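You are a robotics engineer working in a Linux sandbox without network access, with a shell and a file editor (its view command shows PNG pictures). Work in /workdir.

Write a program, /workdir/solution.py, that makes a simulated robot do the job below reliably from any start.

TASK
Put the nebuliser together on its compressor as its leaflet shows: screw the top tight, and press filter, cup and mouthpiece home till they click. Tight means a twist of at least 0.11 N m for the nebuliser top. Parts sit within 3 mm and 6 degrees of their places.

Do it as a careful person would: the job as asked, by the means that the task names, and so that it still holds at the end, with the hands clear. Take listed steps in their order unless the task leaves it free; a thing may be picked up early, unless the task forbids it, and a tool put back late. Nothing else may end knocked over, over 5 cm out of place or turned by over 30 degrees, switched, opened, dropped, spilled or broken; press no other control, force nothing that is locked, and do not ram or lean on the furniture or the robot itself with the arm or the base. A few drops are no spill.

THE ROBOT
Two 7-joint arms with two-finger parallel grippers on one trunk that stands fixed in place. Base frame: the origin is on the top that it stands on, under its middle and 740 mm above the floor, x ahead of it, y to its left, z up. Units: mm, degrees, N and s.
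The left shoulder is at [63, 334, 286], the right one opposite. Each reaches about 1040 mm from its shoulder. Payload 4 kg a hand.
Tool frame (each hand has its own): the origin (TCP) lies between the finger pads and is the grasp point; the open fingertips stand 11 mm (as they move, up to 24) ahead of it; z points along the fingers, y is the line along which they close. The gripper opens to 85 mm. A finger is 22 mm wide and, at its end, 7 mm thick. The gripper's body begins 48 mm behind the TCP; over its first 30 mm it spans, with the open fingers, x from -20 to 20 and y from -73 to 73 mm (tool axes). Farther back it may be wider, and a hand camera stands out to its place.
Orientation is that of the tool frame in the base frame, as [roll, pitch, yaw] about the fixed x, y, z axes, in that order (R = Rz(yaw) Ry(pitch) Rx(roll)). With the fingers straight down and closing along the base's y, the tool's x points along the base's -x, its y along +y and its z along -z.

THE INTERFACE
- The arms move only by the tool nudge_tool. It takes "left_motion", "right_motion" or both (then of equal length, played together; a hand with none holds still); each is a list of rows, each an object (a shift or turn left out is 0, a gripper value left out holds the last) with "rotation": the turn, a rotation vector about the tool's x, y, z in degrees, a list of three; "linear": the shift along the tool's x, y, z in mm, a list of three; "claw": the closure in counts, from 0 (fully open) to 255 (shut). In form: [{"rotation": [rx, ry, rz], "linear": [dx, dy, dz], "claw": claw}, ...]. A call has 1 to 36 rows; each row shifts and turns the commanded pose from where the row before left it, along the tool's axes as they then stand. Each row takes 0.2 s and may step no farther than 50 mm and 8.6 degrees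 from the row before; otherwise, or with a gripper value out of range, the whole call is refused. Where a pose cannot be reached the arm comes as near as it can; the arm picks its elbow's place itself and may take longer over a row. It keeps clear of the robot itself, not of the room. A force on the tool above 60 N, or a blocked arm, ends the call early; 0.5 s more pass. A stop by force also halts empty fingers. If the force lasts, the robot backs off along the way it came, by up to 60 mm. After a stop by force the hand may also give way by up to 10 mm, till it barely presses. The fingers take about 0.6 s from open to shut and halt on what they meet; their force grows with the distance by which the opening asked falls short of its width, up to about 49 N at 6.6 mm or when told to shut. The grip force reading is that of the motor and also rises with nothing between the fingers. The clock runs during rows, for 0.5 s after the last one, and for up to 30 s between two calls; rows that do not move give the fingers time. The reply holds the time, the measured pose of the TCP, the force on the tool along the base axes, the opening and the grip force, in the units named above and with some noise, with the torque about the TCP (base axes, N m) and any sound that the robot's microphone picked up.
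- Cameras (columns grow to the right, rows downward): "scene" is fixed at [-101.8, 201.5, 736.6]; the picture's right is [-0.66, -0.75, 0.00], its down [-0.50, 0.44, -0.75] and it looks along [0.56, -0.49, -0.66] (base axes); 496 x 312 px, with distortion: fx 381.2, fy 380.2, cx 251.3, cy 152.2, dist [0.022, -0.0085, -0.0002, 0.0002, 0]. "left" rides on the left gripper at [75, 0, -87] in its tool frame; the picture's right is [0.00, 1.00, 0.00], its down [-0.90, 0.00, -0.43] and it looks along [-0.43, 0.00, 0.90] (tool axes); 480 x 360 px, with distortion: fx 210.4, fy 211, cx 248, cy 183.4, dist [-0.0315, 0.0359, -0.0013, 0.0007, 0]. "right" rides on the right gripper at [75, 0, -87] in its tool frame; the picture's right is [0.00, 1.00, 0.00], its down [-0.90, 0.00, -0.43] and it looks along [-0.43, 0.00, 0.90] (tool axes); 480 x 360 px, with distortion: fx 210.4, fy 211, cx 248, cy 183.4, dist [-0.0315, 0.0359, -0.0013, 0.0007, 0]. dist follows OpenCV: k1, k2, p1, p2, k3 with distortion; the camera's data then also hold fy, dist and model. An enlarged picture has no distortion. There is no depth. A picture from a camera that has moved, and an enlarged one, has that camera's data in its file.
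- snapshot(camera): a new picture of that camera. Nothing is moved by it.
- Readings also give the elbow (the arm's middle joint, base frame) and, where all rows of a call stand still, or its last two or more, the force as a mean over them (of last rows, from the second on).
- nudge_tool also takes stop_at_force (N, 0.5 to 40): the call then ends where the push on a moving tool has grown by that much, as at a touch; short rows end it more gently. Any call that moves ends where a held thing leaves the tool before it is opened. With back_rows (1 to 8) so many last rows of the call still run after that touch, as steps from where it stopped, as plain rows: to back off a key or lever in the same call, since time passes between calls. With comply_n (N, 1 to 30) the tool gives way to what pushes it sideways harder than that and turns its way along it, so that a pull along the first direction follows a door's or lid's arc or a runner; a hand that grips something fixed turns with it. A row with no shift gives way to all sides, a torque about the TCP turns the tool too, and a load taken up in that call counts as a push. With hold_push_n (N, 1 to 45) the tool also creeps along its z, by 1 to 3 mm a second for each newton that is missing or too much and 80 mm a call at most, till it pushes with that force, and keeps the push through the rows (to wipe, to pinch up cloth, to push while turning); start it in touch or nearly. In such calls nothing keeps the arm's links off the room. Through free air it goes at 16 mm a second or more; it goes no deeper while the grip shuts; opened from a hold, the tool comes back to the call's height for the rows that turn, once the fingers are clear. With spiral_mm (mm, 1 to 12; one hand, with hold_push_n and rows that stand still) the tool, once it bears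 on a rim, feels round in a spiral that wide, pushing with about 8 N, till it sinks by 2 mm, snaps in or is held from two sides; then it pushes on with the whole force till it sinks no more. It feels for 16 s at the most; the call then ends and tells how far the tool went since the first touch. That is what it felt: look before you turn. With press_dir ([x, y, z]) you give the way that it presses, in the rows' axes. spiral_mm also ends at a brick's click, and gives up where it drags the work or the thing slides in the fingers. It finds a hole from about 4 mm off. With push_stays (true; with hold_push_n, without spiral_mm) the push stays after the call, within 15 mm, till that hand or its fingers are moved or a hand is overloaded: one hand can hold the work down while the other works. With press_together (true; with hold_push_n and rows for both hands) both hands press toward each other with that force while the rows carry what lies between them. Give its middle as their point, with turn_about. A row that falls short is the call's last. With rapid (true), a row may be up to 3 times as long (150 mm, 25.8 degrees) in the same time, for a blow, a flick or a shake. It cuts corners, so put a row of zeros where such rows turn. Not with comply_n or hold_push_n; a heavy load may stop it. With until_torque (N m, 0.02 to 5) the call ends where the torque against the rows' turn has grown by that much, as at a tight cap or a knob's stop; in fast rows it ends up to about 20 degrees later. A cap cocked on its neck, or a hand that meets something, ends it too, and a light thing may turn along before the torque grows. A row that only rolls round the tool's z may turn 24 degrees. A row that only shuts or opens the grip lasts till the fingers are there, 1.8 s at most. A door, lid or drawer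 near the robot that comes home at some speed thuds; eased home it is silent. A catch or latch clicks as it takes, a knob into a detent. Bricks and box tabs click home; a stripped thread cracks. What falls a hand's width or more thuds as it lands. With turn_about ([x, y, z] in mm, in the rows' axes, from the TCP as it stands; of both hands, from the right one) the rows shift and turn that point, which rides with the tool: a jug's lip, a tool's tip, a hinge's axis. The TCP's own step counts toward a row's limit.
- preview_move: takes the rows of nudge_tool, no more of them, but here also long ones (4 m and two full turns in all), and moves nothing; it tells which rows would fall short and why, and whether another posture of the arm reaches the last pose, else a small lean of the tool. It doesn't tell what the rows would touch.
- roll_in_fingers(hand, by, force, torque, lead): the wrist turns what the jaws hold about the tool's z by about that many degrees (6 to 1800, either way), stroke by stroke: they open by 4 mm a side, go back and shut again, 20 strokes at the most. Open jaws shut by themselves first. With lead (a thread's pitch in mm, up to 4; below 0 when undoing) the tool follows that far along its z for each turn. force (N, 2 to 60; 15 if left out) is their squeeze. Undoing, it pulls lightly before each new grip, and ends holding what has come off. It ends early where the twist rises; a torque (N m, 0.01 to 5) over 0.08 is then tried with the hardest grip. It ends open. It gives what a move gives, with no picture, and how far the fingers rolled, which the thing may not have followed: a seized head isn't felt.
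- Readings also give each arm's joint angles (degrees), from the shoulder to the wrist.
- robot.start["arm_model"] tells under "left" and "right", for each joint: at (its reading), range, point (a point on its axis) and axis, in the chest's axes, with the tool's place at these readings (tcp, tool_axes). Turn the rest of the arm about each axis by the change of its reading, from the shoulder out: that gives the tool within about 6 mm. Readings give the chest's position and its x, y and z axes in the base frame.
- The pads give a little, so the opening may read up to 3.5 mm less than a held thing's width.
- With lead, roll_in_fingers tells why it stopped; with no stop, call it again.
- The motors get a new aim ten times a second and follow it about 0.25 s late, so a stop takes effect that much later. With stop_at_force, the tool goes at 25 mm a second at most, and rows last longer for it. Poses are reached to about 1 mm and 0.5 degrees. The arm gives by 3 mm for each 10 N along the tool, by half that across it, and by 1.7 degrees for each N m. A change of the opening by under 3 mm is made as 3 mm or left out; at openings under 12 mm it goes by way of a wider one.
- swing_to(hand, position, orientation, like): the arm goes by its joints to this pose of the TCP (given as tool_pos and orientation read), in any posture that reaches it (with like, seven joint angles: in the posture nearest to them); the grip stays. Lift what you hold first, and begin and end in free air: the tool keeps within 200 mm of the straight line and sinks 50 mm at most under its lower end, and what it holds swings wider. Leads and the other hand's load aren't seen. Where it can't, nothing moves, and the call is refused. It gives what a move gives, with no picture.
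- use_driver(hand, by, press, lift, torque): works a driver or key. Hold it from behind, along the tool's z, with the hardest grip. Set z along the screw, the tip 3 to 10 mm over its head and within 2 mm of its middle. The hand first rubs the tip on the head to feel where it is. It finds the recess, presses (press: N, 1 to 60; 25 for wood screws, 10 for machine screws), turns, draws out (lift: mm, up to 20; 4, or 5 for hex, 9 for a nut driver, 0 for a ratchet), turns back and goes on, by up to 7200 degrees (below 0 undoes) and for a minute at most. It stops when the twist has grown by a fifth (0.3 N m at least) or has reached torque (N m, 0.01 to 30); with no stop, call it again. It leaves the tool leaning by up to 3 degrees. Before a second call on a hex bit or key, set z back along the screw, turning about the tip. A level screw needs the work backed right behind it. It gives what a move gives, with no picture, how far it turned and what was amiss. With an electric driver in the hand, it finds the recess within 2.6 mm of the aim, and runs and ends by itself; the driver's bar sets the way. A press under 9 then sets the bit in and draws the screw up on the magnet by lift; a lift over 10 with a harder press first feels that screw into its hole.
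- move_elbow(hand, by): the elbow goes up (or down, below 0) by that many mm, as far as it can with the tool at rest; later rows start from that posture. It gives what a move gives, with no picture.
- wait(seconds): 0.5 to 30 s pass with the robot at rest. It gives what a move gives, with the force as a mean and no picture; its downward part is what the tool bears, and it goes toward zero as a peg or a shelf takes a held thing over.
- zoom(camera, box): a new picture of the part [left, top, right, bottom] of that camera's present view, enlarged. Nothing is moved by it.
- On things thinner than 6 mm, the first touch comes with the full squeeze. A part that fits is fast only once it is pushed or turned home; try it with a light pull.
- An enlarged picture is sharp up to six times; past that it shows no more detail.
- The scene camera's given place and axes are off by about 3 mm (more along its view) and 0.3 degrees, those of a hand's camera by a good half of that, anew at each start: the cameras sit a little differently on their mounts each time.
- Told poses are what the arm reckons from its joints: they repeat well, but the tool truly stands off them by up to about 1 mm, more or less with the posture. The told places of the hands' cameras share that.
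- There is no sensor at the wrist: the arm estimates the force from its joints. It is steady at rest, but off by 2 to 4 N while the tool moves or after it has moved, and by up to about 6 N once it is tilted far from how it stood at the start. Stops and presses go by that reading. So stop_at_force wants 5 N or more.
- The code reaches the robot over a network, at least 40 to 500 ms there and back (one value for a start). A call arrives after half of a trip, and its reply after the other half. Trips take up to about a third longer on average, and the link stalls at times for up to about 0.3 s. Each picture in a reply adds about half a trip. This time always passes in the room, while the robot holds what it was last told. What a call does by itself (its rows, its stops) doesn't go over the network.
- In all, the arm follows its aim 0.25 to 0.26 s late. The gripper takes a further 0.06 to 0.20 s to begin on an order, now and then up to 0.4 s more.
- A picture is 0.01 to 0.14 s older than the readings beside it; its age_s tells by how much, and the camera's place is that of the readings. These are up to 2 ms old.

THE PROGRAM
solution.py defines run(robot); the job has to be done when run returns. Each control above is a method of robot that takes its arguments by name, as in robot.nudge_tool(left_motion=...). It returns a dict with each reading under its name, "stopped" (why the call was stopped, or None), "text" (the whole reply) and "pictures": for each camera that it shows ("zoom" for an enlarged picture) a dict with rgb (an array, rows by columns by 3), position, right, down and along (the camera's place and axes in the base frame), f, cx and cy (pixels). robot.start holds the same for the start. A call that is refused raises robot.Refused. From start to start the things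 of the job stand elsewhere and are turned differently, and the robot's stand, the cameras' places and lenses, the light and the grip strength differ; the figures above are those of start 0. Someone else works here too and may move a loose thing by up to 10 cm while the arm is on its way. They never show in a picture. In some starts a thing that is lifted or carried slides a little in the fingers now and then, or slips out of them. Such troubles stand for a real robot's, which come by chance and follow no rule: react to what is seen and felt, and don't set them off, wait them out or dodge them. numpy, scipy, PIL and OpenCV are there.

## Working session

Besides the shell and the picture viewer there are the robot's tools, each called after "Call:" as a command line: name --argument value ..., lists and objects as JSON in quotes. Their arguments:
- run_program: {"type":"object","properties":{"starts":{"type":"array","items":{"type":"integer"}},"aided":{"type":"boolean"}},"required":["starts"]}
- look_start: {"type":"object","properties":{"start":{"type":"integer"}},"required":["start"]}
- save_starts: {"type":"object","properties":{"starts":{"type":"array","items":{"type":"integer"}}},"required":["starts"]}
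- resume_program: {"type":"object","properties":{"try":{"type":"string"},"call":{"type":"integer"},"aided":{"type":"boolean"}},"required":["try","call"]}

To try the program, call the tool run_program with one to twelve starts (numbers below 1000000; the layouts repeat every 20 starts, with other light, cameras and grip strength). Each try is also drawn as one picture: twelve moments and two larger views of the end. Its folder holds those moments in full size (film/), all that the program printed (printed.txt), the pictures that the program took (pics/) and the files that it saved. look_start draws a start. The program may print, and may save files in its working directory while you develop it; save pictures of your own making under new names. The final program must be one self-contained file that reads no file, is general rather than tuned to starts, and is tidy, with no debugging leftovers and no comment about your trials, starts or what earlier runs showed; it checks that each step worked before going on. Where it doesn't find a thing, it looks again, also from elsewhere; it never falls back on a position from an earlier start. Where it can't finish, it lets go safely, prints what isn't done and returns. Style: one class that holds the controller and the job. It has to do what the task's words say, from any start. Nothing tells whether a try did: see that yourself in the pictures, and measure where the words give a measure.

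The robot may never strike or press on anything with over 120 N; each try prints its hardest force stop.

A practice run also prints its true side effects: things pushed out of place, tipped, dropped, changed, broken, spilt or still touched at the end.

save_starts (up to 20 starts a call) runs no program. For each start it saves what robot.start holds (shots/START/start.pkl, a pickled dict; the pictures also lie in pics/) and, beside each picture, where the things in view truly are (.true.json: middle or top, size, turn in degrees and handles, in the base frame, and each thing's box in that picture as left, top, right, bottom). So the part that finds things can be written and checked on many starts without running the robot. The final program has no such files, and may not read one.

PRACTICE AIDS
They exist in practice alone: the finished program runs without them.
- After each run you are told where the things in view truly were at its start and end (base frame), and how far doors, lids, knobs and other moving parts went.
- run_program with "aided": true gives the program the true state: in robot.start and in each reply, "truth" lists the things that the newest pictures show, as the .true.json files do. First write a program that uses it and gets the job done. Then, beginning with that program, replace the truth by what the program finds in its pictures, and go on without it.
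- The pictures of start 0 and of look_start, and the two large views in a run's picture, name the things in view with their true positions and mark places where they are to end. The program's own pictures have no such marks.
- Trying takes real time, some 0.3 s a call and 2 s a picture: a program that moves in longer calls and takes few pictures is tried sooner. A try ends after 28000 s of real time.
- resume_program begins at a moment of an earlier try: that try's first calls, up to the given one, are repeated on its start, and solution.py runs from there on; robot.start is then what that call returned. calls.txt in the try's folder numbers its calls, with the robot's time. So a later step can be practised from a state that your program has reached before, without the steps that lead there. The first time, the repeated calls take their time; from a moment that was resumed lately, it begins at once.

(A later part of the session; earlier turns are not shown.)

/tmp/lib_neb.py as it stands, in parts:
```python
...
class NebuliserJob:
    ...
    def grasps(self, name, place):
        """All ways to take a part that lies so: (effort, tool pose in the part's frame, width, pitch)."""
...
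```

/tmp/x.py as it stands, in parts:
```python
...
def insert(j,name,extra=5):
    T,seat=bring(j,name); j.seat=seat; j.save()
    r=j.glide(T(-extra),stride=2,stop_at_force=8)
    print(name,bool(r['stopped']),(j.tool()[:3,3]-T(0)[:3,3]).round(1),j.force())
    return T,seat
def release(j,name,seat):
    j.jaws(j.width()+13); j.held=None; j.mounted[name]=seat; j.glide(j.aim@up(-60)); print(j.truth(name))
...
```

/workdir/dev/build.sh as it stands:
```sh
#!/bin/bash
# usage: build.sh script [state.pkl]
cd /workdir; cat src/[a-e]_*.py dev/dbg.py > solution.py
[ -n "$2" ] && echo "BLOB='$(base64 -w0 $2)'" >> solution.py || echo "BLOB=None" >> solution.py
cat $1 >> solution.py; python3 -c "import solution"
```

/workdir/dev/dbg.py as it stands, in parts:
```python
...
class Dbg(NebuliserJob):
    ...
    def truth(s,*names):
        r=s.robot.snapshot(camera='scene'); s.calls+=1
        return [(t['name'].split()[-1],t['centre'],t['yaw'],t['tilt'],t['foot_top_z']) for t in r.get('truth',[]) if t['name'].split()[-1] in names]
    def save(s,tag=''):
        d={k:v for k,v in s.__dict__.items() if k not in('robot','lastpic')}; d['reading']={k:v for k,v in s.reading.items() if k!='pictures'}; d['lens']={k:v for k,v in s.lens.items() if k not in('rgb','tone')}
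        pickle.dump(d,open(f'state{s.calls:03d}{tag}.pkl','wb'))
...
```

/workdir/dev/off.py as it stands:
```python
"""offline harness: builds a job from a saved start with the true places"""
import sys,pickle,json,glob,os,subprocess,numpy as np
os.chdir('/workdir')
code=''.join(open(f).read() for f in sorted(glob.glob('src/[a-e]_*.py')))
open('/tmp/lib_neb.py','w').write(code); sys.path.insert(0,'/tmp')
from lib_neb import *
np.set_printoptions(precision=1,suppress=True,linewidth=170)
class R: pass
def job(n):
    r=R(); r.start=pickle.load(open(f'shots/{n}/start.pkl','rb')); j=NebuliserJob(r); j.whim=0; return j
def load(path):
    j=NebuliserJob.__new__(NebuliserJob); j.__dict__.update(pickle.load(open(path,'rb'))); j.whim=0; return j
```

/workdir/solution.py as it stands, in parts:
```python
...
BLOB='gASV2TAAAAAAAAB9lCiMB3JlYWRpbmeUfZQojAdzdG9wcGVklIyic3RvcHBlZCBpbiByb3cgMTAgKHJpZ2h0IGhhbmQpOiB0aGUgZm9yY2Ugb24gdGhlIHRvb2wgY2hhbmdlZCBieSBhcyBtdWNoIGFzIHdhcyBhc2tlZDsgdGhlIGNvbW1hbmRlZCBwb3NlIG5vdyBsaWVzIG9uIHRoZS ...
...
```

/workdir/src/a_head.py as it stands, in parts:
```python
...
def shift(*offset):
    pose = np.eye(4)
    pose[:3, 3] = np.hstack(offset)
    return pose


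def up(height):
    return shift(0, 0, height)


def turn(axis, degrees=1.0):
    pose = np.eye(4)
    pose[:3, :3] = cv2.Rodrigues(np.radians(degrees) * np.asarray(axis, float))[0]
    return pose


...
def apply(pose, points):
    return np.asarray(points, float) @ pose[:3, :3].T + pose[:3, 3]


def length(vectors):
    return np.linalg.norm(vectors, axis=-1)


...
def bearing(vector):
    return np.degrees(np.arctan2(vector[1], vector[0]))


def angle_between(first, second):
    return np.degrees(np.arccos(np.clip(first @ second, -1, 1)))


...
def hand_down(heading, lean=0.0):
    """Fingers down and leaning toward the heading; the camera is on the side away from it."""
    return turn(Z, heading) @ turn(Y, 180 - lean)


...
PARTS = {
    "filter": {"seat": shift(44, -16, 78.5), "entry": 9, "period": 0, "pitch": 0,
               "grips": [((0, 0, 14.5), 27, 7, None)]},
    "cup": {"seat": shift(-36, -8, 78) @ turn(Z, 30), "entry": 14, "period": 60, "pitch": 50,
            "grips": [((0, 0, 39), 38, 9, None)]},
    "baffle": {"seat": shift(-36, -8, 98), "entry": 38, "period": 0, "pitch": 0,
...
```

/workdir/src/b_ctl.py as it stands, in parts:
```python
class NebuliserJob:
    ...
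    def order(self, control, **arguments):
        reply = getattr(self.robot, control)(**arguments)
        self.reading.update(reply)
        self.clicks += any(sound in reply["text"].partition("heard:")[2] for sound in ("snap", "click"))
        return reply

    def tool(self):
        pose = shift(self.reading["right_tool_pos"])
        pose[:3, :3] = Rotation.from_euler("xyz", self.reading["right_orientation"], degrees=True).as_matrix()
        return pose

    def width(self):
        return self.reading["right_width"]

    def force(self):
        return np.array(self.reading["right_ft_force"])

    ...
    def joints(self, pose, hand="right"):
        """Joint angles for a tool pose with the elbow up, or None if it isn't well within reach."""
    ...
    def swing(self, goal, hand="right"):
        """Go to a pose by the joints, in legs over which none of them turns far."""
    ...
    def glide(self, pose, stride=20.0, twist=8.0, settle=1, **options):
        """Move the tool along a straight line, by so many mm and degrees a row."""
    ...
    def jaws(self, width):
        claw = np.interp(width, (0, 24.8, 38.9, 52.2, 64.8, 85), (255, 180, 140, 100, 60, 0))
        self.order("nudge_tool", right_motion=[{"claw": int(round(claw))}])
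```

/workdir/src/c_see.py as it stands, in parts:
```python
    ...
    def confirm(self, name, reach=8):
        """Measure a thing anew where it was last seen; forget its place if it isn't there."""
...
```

Call:
resume_program --try "017_start8" --call 145 --aided true

```text
start 8: the program ran to its end; ended at 361 s after 75 calls; force stops 0; side effects: neb top is still touched; picture: runs/018_start8/film.png
truly, at the start (base frame, mm): nebuliser compressor middle [413.0, -72.0, 46.0], turned 111.0 degrees; green baffle middle [192.0, 3.0, 28.0], turned 91.0 degrees; yellow air filter middle [290.0, -77.0, 11.0], turned 82.0 degrees; medicine cup middle [243.0, -206.0, 19.0], turned -61.0 degrees; nebuliser top middle [364.0, -302.0, 23.0], turned 52.0 degrees; white mouthpiece middle [138.0, -78.0, 13.0], turned 167.0 degrees; nebuliser leaflet middle [623.0, -189.0, 133.0], turned -90.0 degrees; yellow pot lid middle [400.0, 107.0, 6.0], turned -65.0 degrees; blue pot lid middle [323.0, 108.0, 6.0], turned -87.0 degrees; teal pot lid middle [469.0, 183.0, 6.0], turned -54.0 degrees; red pot lid middle [398.0, 182.0, 6.0], turned -76.0 degrees; purple pot lid middle [322.0, 181.0, 6.0], turned -98.0 degrees; orange pot lid middle [254.0, 109.0, 6.0], turned -109.0 degrees; green pot lid middle [256.0, 180.0, 6.0], turned -120.0 degrees
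truly, at the end (base frame, mm): nebuliser compressor middle [420.0, -80.0, 49.0], turned 101.0 degrees; yellow air filter middle [425.0, -34.0, 93.0], turned 78.0 degrees; medicine cup middle [431.0, -114.0, 110.0], turned 101.0 degrees; nebuliser top middle [429.0, -115.0, 151.0], turned 9.0 degrees; white mouthpiece middle [138.0, -78.0, 13.0], turned 167.0 degrees; nebuliser leaflet middle [623.0, -189.0, 133.0], turned -90.0 degrees; yellow pot lid middle [400.0, 107.0, 6.0], turned -65.0 degrees; orange pot lid middle [254.0, 109.0, 6.0], turned -109.0 degrees; red pot lid middle [398.0, 182.0, 6.0], turned -76.0 degrees; teal pot lid middle [469.0, 183.0, 6.0], turned -54.0 degrees; purple pot lid middle [322.0, 181.0, 6.0], turned -98.0 degrees; green pot lid middle [256.0, 180.0, 6.0], turned -120.0 degrees; carousel base middle [358.0, 340.0, 41.0], turned -90.0 degrees; carousel leaflet middle [627.0, 380.0, 133.0], turned -90.0 degrees
-0.01  w 44.5 37.6 ['right hand out of reach, approached as far as the arm can: row 1 (row 1: joint 6, 7 at its end (1 is at the shoulder); short by 1.0 mm and 4.0 degrees)'] [111.0, 17.0]
147 -0.01  w 44.5 37.5 ['right hand out of reach, approached as far as the arm can: row 1 (row 1: joint 6, 7 at its end (1 is at the shoulder); short by 1.0 mm and 4.0 degrees)'] [111.0, 16.0]
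147 -0.02  w 44.0 36.6 ['right hand out of reach, approached as far as the arm can: row 1 (row 1: joint 6, 7 at its end (1 is at the shoulder); short by 1.0 mm and 4.0 degrees)'] [110.0, 14.0]
147 -0.11  w 44.0 35.7 ['right hand out of reach, approached as far as the arm can: row 1 (row 1: joint 6, 7 at its end (1 is at the shoulder); short by 1.0 mm and 4.0 degrees)'] [109.0, 13.0]
146 -0.15  w 43.5 35.4 ['right hand out of reach, approached as far as the arm can: row 1 (row 1: joint 6, 7 at its end (1 is at the shoulder); short by 1.0 mm and 4.0 degrees)'] [109.0, 12.0]
146 -0.12  w 43.5 35.6 ['right hand out of reach, approached as far as the arm can: row 1 (row 1: joint 6, 7 at its end (1 is at the shoulder); short by 1.0 mm and 4.0 degrees)'] [108.0, 11.0]
146 -0.17  w 43.5 35.4 ['right hand out of reach, approached as far as the arm can: row 1 (row 1: joint 6, 7 at its end (1 is at the shoulder); short by 1.0 mm and 4.0 degrees)'] [106.0, 10.0]
145 -0.1  w 43.5 35.1 ['right hand out of reach, approached as far as the arm can: row 1 (row 1: joint 6, 7 at its end (1 is at the shoulder); short by 1.0 mm and 4.0 degrees)'] [105.0, 9.0]
145 -0.14  w 43.5 35.8 ['right hand out of reach, approached as far as the arm can: row 1 (row 1: joint 6, 7 at its end (1 is at the shoulder); short by 1.0 mm and 4.0 degrees)'] [104.0, 10.0]
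144 -0.05  w 43.5 35.3 ['right hand out of reach, approached as far as the arm can: row 1 (row 1: joint 6, 7 at its end (1 is at the shoulder); short by 1.0 mm and 4.0 degrees)'] [103.0, 10.0]
144 0.03  w 43.5 34.7 ['right hand out of reach, approached as far as the arm can: row 1 (row 1: joint 6, 7 at its end (1 is at the shoulder); short by 1.0 mm and 4.0 degrees)'] [103.0, 10.0]
144 -0.07  w 43.5 35.9 ['right hand out of reach, approached as far as the arm can: row 1 (row 1: joint 6, 7 at its end (1 is at the shoulder); short by 1.0 mm and 4.0 degrees)'] [102.0, 9.0]
144 -0.07  w 43.5 35.7 ['right hand out of reach, approached as far as the arm can: row 1 (row 1: joint 6, 7 at its end (1 is at the shoulder); short by 1.0 mm and 4.0 degrees)'] [101.0, 9.0]
```

```bash
cd /workdir && cat > dev/x3.py <<'E'
def run(robot):
    j=Dbg.load(robot,BLOB); j.reading.update(robot.start); j.aim=j.tool()
    j.swing(up(2)@j.T0@turn(Z,-130))
    j.jaws(0)
    def tz(): return round(np.mean([j.order('wait',seconds=0.5)['right_ft_torque'][2] for _ in range(3)]),2)
    print(tz())
    j.glide(j.aim@turn(Z,130)@up(1),twist=8)
    for k in range(14):
        j.glide(j.aim@turn(Z,8)@up(0.06),twist=4); ex=j.line[j.line.index(' w'):][:60]
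        print(round(j.reading['right_orientation'][2]),tz(),ex,[t[2] for t in j.truth('top','compressor')])
E
cat dev/xc.py dev/x3.py > /tmp/x.py; dev/build.sh /tmp/x.py $(ls runs/017_start8/*.pkl | tail -1)
```

```text
(no output)
```

Call:
resume_program --try "017_start8" --call 145 --aided true

```text
start 8: the program ran to its end; ended at 385 s after 78 calls; force stops 0; side effects: neb top is still touched; picture: runs/019_start8/film.png
truly, at the start (base frame, mm): nebuliser compressor middle [413.0, -72.0, 46.0], turned 111.0 degrees; green baffle middle [192.0, 3.0, 28.0], turned 91.0 degrees; yellow air filter middle [290.0, -77.0, 11.0], turned 82.0 degrees; medicine cup middle [243.0, -206.0, 19.0], turned -61.0 degrees; nebuliser top middle [364.0, -302.0, 23.0], turned 52.0 degrees; white mouthpiece middle [138.0, -78.0, 13.0], turned 167.0 degrees; nebuliser leaflet middle [623.0, -189.0, 133.0], turned -90.0 degrees; yellow pot lid middle [400.0, 107.0, 6.0], turned -65.0 degrees; blue pot lid middle [323.0, 108.0, 6.0], turned -87.0 degrees; teal pot lid middle [469.0, 183.0, 6.0], turned -54.0 degrees; red pot lid middle [398.0, 182.0, 6.0], turned -76.0 degrees; purple pot lid middle [322.0, 181.0, 6.0], turned -98.0 degrees; orange pot lid middle [254.0, 109.0, 6.0], turned -109.0 degrees; green pot lid middle [256.0, 180.0, 6.0], turned -120.0 degrees
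truly, at the end (base frame, mm): nebuliser compressor middle [427.0, -64.0, 46.0], turned 86.0 degrees; yellow air filter middle [446.0, -21.0, 89.0], turned 63.0 degrees; medicine cup middle [433.0, -101.0, 107.0], turned 86.0 degrees; nebuliser top middle [433.0, -101.0, 147.0], turned -117.0 degrees; white mouthpiece middle [138.0, -78.0, 13.0], turned 167.0 degrees; nebuliser leaflet middle [623.0, -189.0, 133.0], turned -90.0 degrees; yellow pot lid middle [400.0, 107.0, 6.0], turned -65.0 degrees; blue pot lid middle [323.0, 108.0, 6.0], turned -87.0 degrees; orange pot lid middle [254.0, 109.0, 6.0], turned -109.0 degrees; red pot lid middle [398.0, 182.0, 6.0], turned -76.0 degrees; teal pot lid middle [469.0, 183.0, 6.0], turned -54.0 degrees; purple pot lid middle [322.0, 181.0, 6.0], turned -98.0 degrees; green pot lid middle [256.0, 180.0, 6.0], turned -120.0 degrees; carousel base middle [358.0, 340.0, 41.0], turned -90.0 degrees; carousel leaflet middle [627.0, 380.0, 133.0], turned -90.0 degrees
-0.11
28 -0.18  w 44.8 37.7  [111.0, -32.0]
20 -0.01  w 44.8 37.5  [111.0, -40.0]
12 -0.0  w 44.8 37.4  [111.0, -48.0]
4 -0.08  w 44.8 37.7  [111.0, -56.0]
-4 0.02  w 44.8 37.5  [111.0, -64.0]
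-12 0.0  w 44.8 37.3  [111.0, -72.0]
-20 -0.01  w 44.8 37.3  [111.0, -80.0]
-28 0.07  w 44.8 37.2  [111.0, -88.0]
-35 0.61  w 44.8 37.3  [111.0, -92.0]
-44 -0.02  w 44.0 34.8  [111.0, -92.0]
-51 0.39  w 43.5 33.3  [108.0, -95.0]
-59 0.32  w 43.5 33.3  [101.0, -102.0]
-67 0.33  w 44.0 34.1  [94.0, -109.0]
-75 0.26  w 44.0 35.0  [86.0, -117.0]
```

```bash
cd /workdir && grep nudge runs/019_start8/log.txt | cut -c1-130 | tail -9; cat > dev/x3.py <<'E'
def run(robot):
    j=Dbg.load(robot,BLOB); j.reading.update(robot.start); j.aim=j.tool()
    j.swing(up(2)@j.T0@turn(Z,-130)); j.held=None; j.mounted['top']=j.seat
    j.jaws(40)
    def show():
        j.confirm('compressor')
        print(round(j.reading['right_orientation'][2]),j.reading['right_ft_torque'][2],j.force()[2],j.line[j.line.index(' w'):][:40],[t[2] for t in j.truth('top','compressor')],round(bearing(j.places['compressor'][:,0]),1))
    j.glide(j.aim@turn(Z,130)@up(1),twist=8); show()
    for k in range(6):
        j.glide(j.aim@turn(Z,20)@up(0.17),twist=3,until_torque=0.2); show()
    print('press'); j.jaws(0); j.glide(j.aim@up(12))
    for k in range(6):
        j.glide(j.aim@turn(Z,6),twist=2); show()
    j.glide(j.aim@up(-12)); print('undo')
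    for k in range(6):
        j.glide(j.aim@turn(Z,-3),twist=2); show()
E
cat dev/xc.py dev/x3.py > /tmp/x.py; dev/build.sh /tmp/x.py $(ls runs/017_start8/*.pkl | tail -1)
```

```text
[177 327s] nudge  [433.8, -102.7, 148.4] [-180.0, 0.0, -11.7] F [-0.9, 0.5, -0.9] Tz 0.03 w 44.8 37.3 
[182 334s] nudge  [433.8, -102.7, 148.4] [-180.0, 0.0, -19.7] F [0.6, 2.2, -0.7] Tz -0.01 w 44.8 37.3 
[187 340s] nudge  [433.8, -102.7, 148.3] [-180.0, 0.0, -27.7] F [-0.4, 1.6, -0.8] Tz 0.09 w 44.8 37.2 
[192 347s] nudge  [433.6, -102.5, 148.3] [-180.0, 0.0, -34.7] F [-0.5, 1.0, -0.3] Tz 0.66 w 44.8 37.3 
[197 354s] nudge  [434.1, -103.0, 148.4] [180.0, 0.0, -43.6] F [2.0, 0.5, -0.2] Tz 0.14 w 44.0 34.8 
[202 360s] nudge  [432.1, -102.0, 148.8] [180.0, -0.2, -50.8] F [-2.8, 3.5, 0.3] Tz 0.45 w 43.5 33.3 
[207 367s] nudge  [432.4, -100.8, 148.8] [180.0, 0.2, -58.8] F [-3.5, 3.0, -1.1] Tz 0.41 w 43.5 33.3 
[212 373s] nudge  [432.1, -100.6, 148.4] [180.0, 0.2, -67.1] F [-3.4, 4.0, -0.7] Tz 0.31 w 44.0 34.1 
[217 380s] nudge  [432.5, -100.1, 148.1] [-179.9, 0.1, -75.4] F [-3.3, 4.5, -0.8] Tz 0.3 w 44.0 35.0 
```

Call:
resume_program --try "017_start8" --call 145 --aided true

```text
start 8: the program ran to its end; ended at 354 s after 64 calls; force stops 0; side effects: neb top is still touched; picture: runs/020_start8/film.png
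truly, at the start (base frame, mm): nebuliser compressor middle [413.0, -72.0, 46.0], turned 111.0 degrees; green baffle middle [192.0, 3.0, 28.0], turned 91.0 degrees; yellow air filter middle [290.0, -77.0, 11.0], turned 82.0 degrees; medicine cup middle [243.0, -206.0, 19.0], turned -61.0 degrees; nebuliser top middle [364.0, -302.0, 23.0], turned 52.0 degrees; white mouthpiece middle [138.0, -78.0, 13.0], turned 167.0 degrees; nebuliser leaflet middle [623.0, -189.0, 133.0], turned -90.0 degrees; yellow pot lid middle [400.0, 107.0, 6.0], turned -65.0 degrees; blue pot lid middle [323.0, 108.0, 6.0], turned -87.0 degrees; teal pot lid middle [469.0, 183.0, 6.0], turned -54.0 degrees; red pot lid middle [398.0, 182.0, 6.0], turned -76.0 degrees; purple pot lid middle [322.0, 181.0, 6.0], turned -98.0 degrees; orange pot lid middle [254.0, 109.0, 6.0], turned -109.0 degrees; green pot lid middle [256.0, 180.0, 6.0], turned -120.0 degrees
truly, at the end (base frame, mm): nebuliser compressor middle [415.0, -75.0, 49.0], turned 114.0 degrees; yellow air filter middle [410.0, -27.0, 92.0], turned 92.0 degrees; medicine cup middle [435.0, -103.0, 112.0], turned 114.0 degrees; nebuliser top middle [433.0, -102.0, 152.0], turned -72.0 degrees; white mouthpiece middle [138.0, -78.0, 13.0], turned 167.0 degrees; nebuliser leaflet middle [623.0, -189.0, 133.0], turned -90.0 degrees; yellow pot lid middle [400.0, 107.0, 6.0], turned -65.0 degrees; blue pot lid middle [323.0, 108.0, 6.0], turned -87.0 degrees; orange pot lid middle [254.0, 109.0, 6.0], turned -109.0 degrees; red pot lid middle [398.0, 182.0, 6.0], turned -76.0 degrees; teal pot lid middle [469.0, 183.0, 6.0], turned -54.0 degrees; purple pot lid middle [322.0, 181.0, 6.0], turned -98.0 degrees; green pot lid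 middle [256.0, 180.0, 6.0], turned -120.0 degrees; carousel base middle [358.0, 340.0, 41.0], turned -90.0 degrees; carousel leaflet middle [627.0, 380.0, 133.0], turned -90.0 degrees
36 0.13 2.2  w 44.8 22.1  [111.0, -24.0] 111.1
16 -0.04 3.3  w 44.8 22.6  [111.0, -44.0] 111.0
-4 -0.03 1.9  w 44.8 22.2  [111.0, -64.0] 111.0
-12 0.0 0.0  w 44.8 22.3 ['stopped in row 4 (right h [111.0, -72.0] 110.9
-32 0.15 -0.4  w 44.8 22.1  [111.0, -92.0] 111.7
-34 -0.11 -1.0  w 44.8 22.2 ['stopped in row 3 (right h [111.0, -90.0] 111.8
-37 -0.14 -1.4  w 44.8 21.4 ['stopped in row 3 (right h [111.0, -91.0] 111.7
press
-43 -0.04 18.9  w 44.0 34.4  [111.0, -91.0] 111.5
-47 0.67 17.4  w 43.5 33.8  [111.0, -92.0] 111.4
-54 0.63 14.7  w 44.5 36.2  [111.0, -92.0] 111.2
-60 0.57 12.6  w 44.8 36.6  [111.0, -92.0] 111.2
-66 0.48 10.7  w 44.8 36.9  [111.0, -92.0] 111.1
-72 0.32 7.3  w 44.0 34.2  [111.0, -92.0] 111.0
undo
-70 -0.19 -5.9  w 44.0 34.0  [113.0, -89.0] 111.0
-67 -0.22 -7.4  w 44.0 33.9  [113.0, -86.0] 111.0
-64 -0.15 -4.4  w 44.0 33.1  [114.0, -82.0] 111.0
-61 -0.25 -6.5  w 44.0 33.4  [114.0, -79.0] 111.0
-58 -0.21 -7.2  w 44.0 33.2  [114.0, -76.0] 111.0
-55 -0.26 -4.4  w 44.0 33.0  [114.0, -72.0] 111.0
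```

```bash
cd /workdir && cat >> dev/xc.py <<'E'
def screw(j):
    j.held=None; j.mounted['top']=j.seat; turned=0
    j.glide(j.aim@up(1.5)); yaw0=j.places['compressor'][:3,0]
    for stroke in range(5):
        while j.reading['right_joint angles'][6]>-110:
            step=40 if turned<480 else 5
            j.glide(j.aim@turn(Z,step)@up(step/120),twist=6 if step>5 else 2.5); turned+=step
            ok=j.confirm('compressor'); a=angle_between(yaw0,j.places['compressor'][:3,0]); tz=j.reading['right_ft_torque'][2]
            print(turned,tz,j.force()[2],j.width(),ok,round(a,1),end=' | ')
            if tz>0.3 or a>2: return
        j.jaws(58); j.swing(j.aim@turn(Z,j.reading['right_joint angles'][6]-135)); j.jaws(0)
E
cat > dev/x3.py <<'E'
def run(robot):
    j=Dbg.load(robot,BLOB); j.reading.update(robot.start)
    screw(j); release(j,'top',j.seat); j.save()
    G=j.grasps('mouthpiece',j.places['mouthpiece']); print([(round(g[0]),g[2],g[3]) for g in G])
    T,seat=insert(j,'mouthpiece',5); j.T0=T(0); print(j.truth('mouthpiece')); j.save()
E
cat dev/xc.py dev/x3.py > /tmp/x.py; dev/build.sh /tmp/x.py runs/017_start8/state143.pkl
```

```text
(no output)
```

Call:
resume_program --try "017_start8" --call 143 --aided true

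```text
start 8: the program crashed; ended at 710 s after 327 calls; force stops 0; side effects: none; picture: runs/021_start8/film.png
truly, at the start (base frame, mm): nebuliser compressor middle [413.0, -72.0, 46.0], turned 111.0 degrees; green baffle middle [192.0, 3.0, 28.0], turned 91.0 degrees; yellow air filter middle [290.0, -77.0, 11.0], turned 82.0 degrees; medicine cup middle [243.0, -206.0, 19.0], turned -61.0 degrees; nebuliser top middle [364.0, -302.0, 23.0], turned 52.0 degrees; white mouthpiece middle [138.0, -78.0, 13.0], turned 167.0 degrees; nebuliser leaflet middle [623.0, -189.0, 133.0], turned -90.0 degrees; yellow pot lid middle [400.0, 107.0, 6.0], turned -65.0 degrees; blue pot lid middle [323.0, 108.0, 6.0], turned -87.0 degrees; teal pot lid middle [469.0, 183.0, 6.0], turned -54.0 degrees; red pot lid middle [398.0, 182.0, 6.0], turned -76.0 degrees; purple pot lid middle [322.0, 181.0, 6.0], turned -98.0 degrees; orange pot lid middle [254.0, 109.0, 6.0], turned -109.0 degrees; green pot lid middle [256.0, 180.0, 6.0], turned -120.0 degrees
truly, at the end (base frame, mm): nebuliser compressor middle [377.0, -131.0, 46.0], turned 75.0 degrees; yellow air filter middle [404.0, -92.0, 89.0], turned 52.0 degrees; medicine cup middle [376.0, -167.0, 107.0], turned 74.0 degrees; nebuliser top middle [376.0, -167.0, 147.0], turned -127.0 degrees; white mouthpiece middle [138.0, -78.0, 13.0], turned 167.0 degrees; nebuliser leaflet middle [623.0, -189.0, 133.0], turned -90.0 degrees; yellow pot lid middle [400.0, 107.0, 6.0], turned -65.0 degrees; blue pot lid middle [323.0, 108.0, 6.0], turned -87.0 degrees; orange pot lid middle [254.0, 109.0, 6.0], turned -109.0 degrees; red pot lid middle [398.0, 182.0, 6.0], turned -76.0 degrees; teal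 pot lid middle [469.0, 183.0, 6.0], turned -54.0 degrees; purple pot lid middle [322.0, 181.0, 6.0], turned -98.0 degrees; green pot lid middle [256.0, 180.0, 6.0], turned -120.0 degrees; carousel base middle [358.0, 340.0, 41.0], turned -90.0 degrees; carousel leaflet middle [627.0, 380.0, 133.0], turned -90.0 degrees
 0.07 -0.8 0.0 False 0.2 | 980 0.09 -3.3 0.0 False 0.2 | 985 0.07 -0.4 0.0 False 0.2 | 990 -0.1 0.5 0.0 False 0.2 | 995 0.02 -2.0 0.0 False 0.2 | 1000 -0.05 -0.7 0.0 False 0.2 | 1005 -0.1 0.2 0.0 False 0.2 | 1010 0.04 0.0 0.0 False 0.2 | 1015 -0.01 -0.6 0.0 False 0.2 | 1020 -0.13 0.1 0.0 False 0.2 | 1025 0.1 -0.9 0.0 False 0.2 | 1030 -0.05 -1.3 0.0 False 0.2 | 1035 -0.12 0.3 0.0 False 0.2 | 1040 -0.08 1.5 0.0 False 0.2 | 1045 -0.07 0.4 0.0 False 0.2 | 1050 0.0 -0.6 0.0 False 0.2 | 1055 0.03 -0.2 0.0 False 0.2 | 1060 -0.08 0.9 0.0 False 0.2 | 1065 -0.08 -0.4 0.0 False 0.2 | 1070 -0.11 -1.3 0.0 False 0.2 | 1075 -0.07 -0.1 0.0 False 0.2 | 1080 -0.02 -0.7 0.0 False 0.2 | 1085 0.0 -0.8 0.0 False 0.2 | 1090 -0.01 1.5 0.0 False 0.2 | 1095 -0.04 0.0 0.0 False 0.2 | 1100 0.05 -1.3 0.0 False 0.2 | 1105 -0.09 -1.4 0.0 False 0.2 | 1110 0.01 -1.2 0.0 False 0.2 | 1115 0.07 1.2 0.0 False 0.2 | 1120 0.05 -0.6 0.0 False 0.2 | 1125 -0.08 -0.2 0.0 False 0.2 | 1130 0.03 -0.4 0.0 False 0.2 | 1135 -0.02 -0.8 0.0 False 0.2 | 1140 -0.09 -1.2 0.0 False 0.2 | 1145 -0.13 0.9 0.0 False 0.2 | 1150 0.09 -0.8 0.0 False 0.2 | 1155 -0.01 -1.5 0.0 False 0.2 | 1160 -0.02 -1.7 0.0 False 0.2 | 1165 0.04 -0.1 0.0 False 0.2 | 1170 0.06 -0.2 0.0 False 0.2 | 1175 0.06 0.0 0.0 False 0.2 | [('top', [376.0, -167.0, 147.0], -127.0, 0, [124.0, 169.0])]
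[(15, np.float64(36.0), inf), (15, np.float64(36.0), inf), (17, np.float64(36.0), inf), (22, np.float64(36.0), inf), (25, np.float64(36.0), inf), (28, np.float64(36.0), inf), (32, np.float64(36.0), inf), (33, np.float64(36.0), inf), (38, np.float64(36.0), inf)]
Traceback (most recent call last):
  File "solution.py", line 858, in run
    T,seat=insert(j,'mouthpiece',5); j.T0=T(0); print(j.truth('mouthpiece')); j.save()
           ~~~~~~^^^^^^^^^^^^^^^^^^
  File "solution.py", line 837, in insert
    T,seat=bring(j,name); j.seat=seat; j.save()
           ~~~~~^^^^^^^^
  File "solution.py", line 815, in bring
    g=take(j,name); seat=j.best_seat(name,inverse(j.hold),g[2])[1]; e=PARTS[name]['entry']
  File "solution.py", line 809, in take
    g=j.mounting_grasp(name,j.grasps(name,j.places[name])); print(name,g[0],g[3])
                                                                       ~^^^
TypeError: 'NoneType' object is not subscriptable
```

```bash
cd /workdir && head -c 1100 runs/021_start8/printed.txt; echo; head -52 runs/021_start8/log.txt | cut -c1-135 | sed -n '5,52p'
```

```text
40 -0.01 4.4 44.5 True 0.0 | 80 0.11 4.9 44.5 False 0.0 | 120 0.09 3.7 44.5 True 0.1 | 160 0.05 0.2 44.5 True 0.0 | 200 -0.02 -1.6 44.5 True 0.1 | 240 -0.16 -0.6 44.5 True 0.1 | 280 0.05 -4.3 44.5 True 0.6 | 320 -0.03 -1.5 44.5 False 0.6 | 360 -0.01 -2.1 44.5 False 0.6 | 400 -0.03 -3.3 44.5 True 0.3 | 440 0.01 -4.8 44.5 True 0.2 | 480 -0.21 -2.2 0.0 False 0.2 | 485 -0.07 -1.0 0.0 False 0.2 | 490 -0.01 -1.5 0.0 False 0.2 | 495 -0.03 0.0 0.0 False 0.2 | 500 -0.03 -1.4 0.0 False 0.2 | 505 -0.13 -0.9 0.0 False 0.2 | 510 -0.13 -2.2 0.0 False 0.2 | 515 -0.01 0.6 0.0 False 0.2 | 520 0.1 -0.5 0.0 False 0.2 | 525 -0.05 -0.1 0.0 False 0.2 | 530 -0.05 0.7 0.0 False 0.2 | 535 -0.02 -1.3 0.0 False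 0.2 | 540 0.06 -2.0 0.0 False 0.2 | 545 -0.07 -3.4 0.0 False 0.2 | 550 0.17 -1.4 0.0 False 0.2 | 555 -0.08 0.2 0.0 False 0.2 | 560 -0.05 -2.5 0.0 False 0.2 | 565 -0.06 -1.8 0.0 False 0.2 | 570 -0.04 -0.8 0.0 False 0.2 | 575 -0.05 0.2 0.0 False 0.2 | 580 0.09 -0.5 0.0 False 0.2 | 585 0.05 -0.6 0.0 False 0.2 | 590 0.01 -0.4 0.0 False 0.2 | 595 0.04 -1.1 0.0 False 0.2 | 600 -0.08 -1.4 0.0 False 0.2 | 605 0
[148 247s]   FIT confirm compressor q0.66 [412.88 -71.77   0.05] moved [-0.19  0.38  0.02] [-0.   0.   0.4]
[149 250s] nudge  [433.5, -102.5, 152.4] [-180.0, -0.1, -83.9] F [0.6, 1.0, 3.7] Tz 0.09 w 44.5 18.8 
[150 250s]   FIT confirm compressor q0.70 [413.43 -71.91   0.  ] moved [ 0.36  0.23 -0.03] [-0.   0.   0.1]
[151 254s] nudge  [433.8, -102.5, 152.4] [-180.0, -0.1, -123.7] F [-2.5, 0.8, 0.2] Tz 0.05 w 44.5 18.8 
[152 254s]   FIT confirm compressor q0.72 [413.86 -72.01   0.04] moved [ 0.43 -0.09  0.  ] [-0.   0.  -0.1]
[153 256s] nudge  [433.8, -102.5, 152.3] [-180.0, -0.1, -123.7] F [-2.7, 1.0, 0.0] Tz 0.04 w 58.0 0.1 
[154 261s] swing  [428.1, -107.3, 143.6] [178.2, 0.7, -35.1] F [0.1, 1.9, -0.3] Tz -0.06 w 58.0 0.8 
[155 266s] swing  [427.8, -106.6, 142.8] [-179.4, 2.1, 53.9] F [-1.8, 1.1, -0.8] Tz 0.08 w 57.5 0.1 
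[156 271s] swing  [433.5, -102.1, 150.5] [-179.8, 0.2, 143.4] F [-1.2, -0.3, -0.5] Tz -0.13 w 57.5 0.1 
[157 274s] nudge  [433.2, -102.4, 150.5] [-179.9, 0.2, 143.3] F [0.2, 0.4, -0.6] Tz -0.16 w 44.5 37.9 
[158 276s] nudge  [433.4, -102.2, 150.1] [-179.8, 0.3, 103.6] F [0.2, 2.6, -1.6] Tz -0.02 w 44.5 38.5 
[159 276s]   FIT confirm compressor q0.89 [413.21 -72.5   -0.01] moved [-0.65 -0.48 -0.06] [-0.   0.   0.2]
[160 280s] nudge  [433.7, -102.5, 149.9] [-179.8, 0.3, 63.3] F [0.8, 1.5, -0.6] Tz -0.16 w 44.5 37.8 
[161 280s]   FIT confirm compressor q0.86 [413.37 -72.45   0.09] moved [0.15 0.04 0.04] [-0.   0.  -0.1]
[162 283s] nudge  [432.9, -102.8, 149.9] [-179.9, 0.1, 23.6] F [0.2, -0.4, -4.3] Tz 0.05 w 44.5 37.6 
[163 283s]   FIT confirm compressor q0.80 [412.4  -72.43   0.12] moved [-0.97  0.03  0.05] [-0.   0.  -0.6]
[164 287s] nudge  [433.3, -102.7, 149.9] [-179.7, -0.2, -16.6] F [-0.5, -0.7, -1.5] Tz -0.03 w 44.5 37.2 
[165 287s]   FIT confirm compressor q0.65 [413.03 -72.51   0.06] moved [ 0.63 -0.07 -0.01] [0.  0.  0.2]
[166 290s] nudge  [433.6, -103.0, 149.4] [-179.5, -0.3, -56.5] F [-1.4, -0.8, -2.1] Tz -0.01 w 44.5 37.8 
[167 290s]   FIT confirm compressor q0.67 [413.05 -72.06   0.11] moved [0.65 0.38 0.04] [0.  0.  0.6]
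[168 293s] nudge  [433.5, -103.0, 149.3] [-179.5, -0.1, -96.7] F [-0.9, -3.2, -3.3] Tz -0.03 w 44.5 37.3 
[169 293s]   FIT confirm compressor q0.69 [413.63 -72.66   0.14] moved [ 1.22 -0.22  0.07] [-0.   0.   0.3]
[170 297s] nudge  [433.5, -103.2, 149.0] [-179.5, 0.0, -136.5] F [-2.2, -1.4, -4.8] Tz 0.01 w 44.5 36.8 
[171 297s]   FIT confirm compressor q0.73 [413.68 -72.88   0.19] moved [ 0.05 -0.2   0.1 ] [0.  0.  0.1]
[172 300s] nudge  [433.4, -102.7, 147.6] [-179.5, 0.0, -136.5] F [0.8, 2.3, 0.8] Tz 0.06 w 57.2 0.1 
[173 307s] swing  [412.6, -131.0, 116.6] [174.8, 6.9, -10.2] F [7.8, -1.5, 1.3] Tz -0.15 w 59.2 1.3 
[174 313s] swing  [436.1, -100.5, 149.6] [179.6, 0.4, 122.8] F [6.2, 4.2, -1.6] Tz -0.08 w 56.5 0.0 
[175 315s] nudge  [433.1, -102.6, 148.7] [179.9, 0.1, 122.8] F [0.1, -0.3, -0.4] Tz 0.01 w 0.0 30.4 
[176 317s] nudge  [433.5, -102.4, 148.2] [179.8, 0.2, 82.7] F [-2.1, -0.3, -2.2] Tz -0.21 w 0.0 30.2 
[177 317s]   FIT confirm compressor q0.20 [423.48 -67.08   0.1 ] moved [9.8  5.8  0.01] [ 0.   0.  -0.8]
[178 320s] nudge  [433.0, -101.9, 148.0] [179.8, 0.2, 77.9] F [-1.8, 0.3, -1.0] Tz -0.07 w 0.0 30.3 
[179 320s]   FIT confirm compressor q0.20 [420.2  -82.74   0.09] moved [ 6.52 -9.87 -0.  ] [-0.  -0.   1.8]
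[180 322s] nudge  [433.5, -102.9, 148.1] [179.8, 0.1, 72.9] F [-1.5, 0.8, -1.5] Tz -0.01 w 0.0 30.8 
[181 322s]   FIT confirm compressor q0.18 [407.59 -71.91   0.1 ] moved [-6.09  0.97  0.01] [ 0.   0.  -1.2]
[182 325s] nudge  [433.4, -102.7, 148.4] [179.8, 0.1, 67.9] F [-0.4, 0.2, 0.0] Tz -0.03 w 0.0 30.6 
[183 325s]   FIT confirm compressor q0.19 [412.16 -79.42   0.1 ] moved [-1.53 -6.55  0.01] [-0.   0.  -0.4]
[184 327s] nudge  [433.7, -103.1, 147.8] [179.8, 0.1, 62.6] F [-0.3, 0.2, -1.4] Tz -0.03 w 0.0 31.3 
[185 327s]   FIT confirm compressor q0.17 [409.83 -77.68   0.08] moved [-3.85 -4.8  -0.01] [ 0.   0.  -1.6]
[186 330s] nudge  [433.7, -102.5, 148.2] [179.8, 0.1, 57.5] F [-1.7, 0.3, -0.9] Tz -0.13 w 0.0 30.9 
[187 330s]   FIT confirm compressor q0.17 [409.54 -69.92   0.09] moved [-4.14  2.95 -0.  ] [-0.  -0.   0.9]
[188 332s] nudge  [433.5, -102.7, 148.2] [179.8, 0.0, 52.9] F [-1.2, 0.7, -2.2] Tz -0.13 w 0.0 30.1 
[189 332s]   FIT confirm compressor q0.18 [411.08 -74.4    0.08] moved [-2.6  -1.52 -0.01] [-0.   0.   0.7]
[190 334s] nudge  [433.5, -102.7, 148.3] [179.8, 0.0, 47.9] F [-0.2, 2.6, 0.6] Tz -0.01 w 0.0 31.0 
[191 334s]   FIT confirm compressor q0.19 [413.39 -75.3    0.09] moved [-0.29 -2.43 -0.  ] [ 0.  -0.   1.1]
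[192 337s] nudge  [433.7, -102.6, 148.5] [179.8, 0.0, 42.9] F [-1.1, 1.8, -0.5] Tz 0.1 w 0.0 30.1 
[193 337s]   FIT confirm compressor q0.19 [413.51 -82.98   0.1 ] moved [ -0.18 -10.1    0.01] [-0.   0.   0.7]
[194 340s] nudge  [433.8, -102.7, 148.3] [179.8, 0.0, 37.8] F [-3.0, 0.5, -0.1] Tz -0.05 w 0.0 30.5 
[195 340s]   FIT confirm compressor q0.18 [415.53 -82.57   0.1 ] moved [ 1.85 -9.69  0.01] [ 0.  -0.   1.8]
```

```bash
cd /workdir
cat >> dev/off.py <<'E'
def truth(n):
    T={}
    for f in glob.glob(f'shots/{n}/pics/*.true.json'):
        for t in json.load(open(f))['things']: T[t['name']]=t
    return T
E
cat > /tmp/t.py <<'E'
sys_=__import__('sys'); sys_.path.insert(0,'/workdir/dev')
from off import *
for n in range(20):
    j=job(n); T=truth(n); c=T['nebuliser compressor']; P=shift(c['centre'][:2],0)@turn(Z,c['yaw']); sh=j.arms['right']['shoulder']
    out=[]
    for nm,z in (('filter',123),('cup',159),('top',147),('mouthpiece',205)):
        p=apply(P@PARTS[nm]['seat'],(0,0,0)); q=j.joints(shift(p[:2],z)@hand_down(bearing(sh-p)))
        out.append((round(length(p[:2]-sh[:2])),None if q is None else round(q[3])))
    print(n,c['centre'][:2],c['yaw'],out,sh,T['nebuliser leaflet']['centre'][0]-96)
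print(j.arms['right'])
E
python3 /tmp/t.py; grep -h "compressor" runs/00[68]*/printed.txt | head -5 | cut -c1-300
```

```text
0 [290.0, -84.0] 175.0 [(325, 124), (366, 114), (366, 115), (366, 110)] [  60.1 -329.9  285.7] 464.0
1 [356.0, -196.0] 30.0 [(370, 116), (290, 127), (290, 128), (290, 122)] [  60.1 -329.9  285.8] 516.0
2 [360.0, -162.0] 139.0 [(347, 120), (365, 114), (365, 115), (365, 110)] [  60.1 -330.   285.8] 481.0
3 [361.0, -233.0] 122.0 [(324, 124), (334, 120), (334, 121), (334, 115)] [  60.1 -330.1  285.8] 488.0
4 [407.0, -98.0] 154.0 [(412, 109), (443, 100), (443, 101), (443, 96)] [  60.  -330.   285.7] 533.0
5 [323.0, -256.0] -89.0 [(249, 137), (277, 129), (277, 130), (277, 124)] [  60.1 -329.8  286. ] 453.0
6 [305.0, -91.0] -9.0 [(358, 118), (315, 123), (315, 124), (315, 118)] [  60.  -329.9  285.7] 441.0
7 [294.0, -161.0] 162.0 [(279, 132), (317, 122), (317, 124), (317, 118)] [  60.  -330.   285.6] 439.0
8 [413.0, -72.0] 111.0 [(466, 98), (437, 101), (437, 102), (437, 97)] [  60.1 -330.   285.8] 527.0
9 [374.0, -94.0] -80.0 [(360, 118), (403, 108), (403, 109), (403, 103)] [  60.  -329.7  285.9] 475.0
10 [438.0, -154.0] -90.0 [(385, 114), (426, 103), (426, 104), (426, 99)] [  59.9 -329.9  285.8] 525.0
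11 [414.0, -80.0] 71.0 [(479, 96), (410, 106), (410, 107), (410, 102)] [  59.9 -329.9  286.1] 525.0
12 [256.0, -78.0] 4.0 [(340, 122), (290, 127), (290, 128), (290, 122)] [  59.8 -330.1  285.7] 424.0
13 [408.0, -230.0] 98.0 [(386, 113), (367, 114), (367, 115), (367, 110)] [  60.1 -330.1  285.9] 520.0
14 [409.0, -113.0] 175.0 [(387, 113), (445, 100), (445, 101), (445, 96)] [  60.  -330.   285.7] 515.0
15 [297.0, -281.0] -89.0 [(222, 141), (244, 134), (244, 135), (244, 128)] [  59.9 -330.1  285.7] 416.0
16 [419.0, -142.0] -51.0 [(401, 111), (392, 110), (392, 111), (392, 105)] [  60.  -329.8  285.8] 531.0
17 [340.0, -98.0] -92.0 [(323, 125), (383, 111), (383, 112), (383, 107)] [  60.  -330.1  285.8] 427.0
18 [367.0, -307.0] -52.0 [(322, 125), (283, 128), (283, 129), (283, 123)] [  59.8 -329.9  286. ] 481.0
19 [418.0, -66.0] -4.0 [(470, 97), (412, 106), (412, 107), (412, 102)] [  60.2 -330.   285.7] 524.0
{'shoulder': array([  60.2, -330. ,  285.7]), 'lengths': array([420.8, 314.4, 309.5]), 'senses': array([ 1.,  1., -1.,  1., -1.,  1., -1.]), 'flange': array([[-1., -0., -0.],
       [ 0., -1., -0.],
       [-0., -0.,  1.]]), 'range': array([[-175.,  175.],
       [-126.,  126.],
       [-175.,  175.],
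       [   2.,  145.],
       [-175.,  175.],
       [-117.,  117.],
       [-175.,  175.]])}
```

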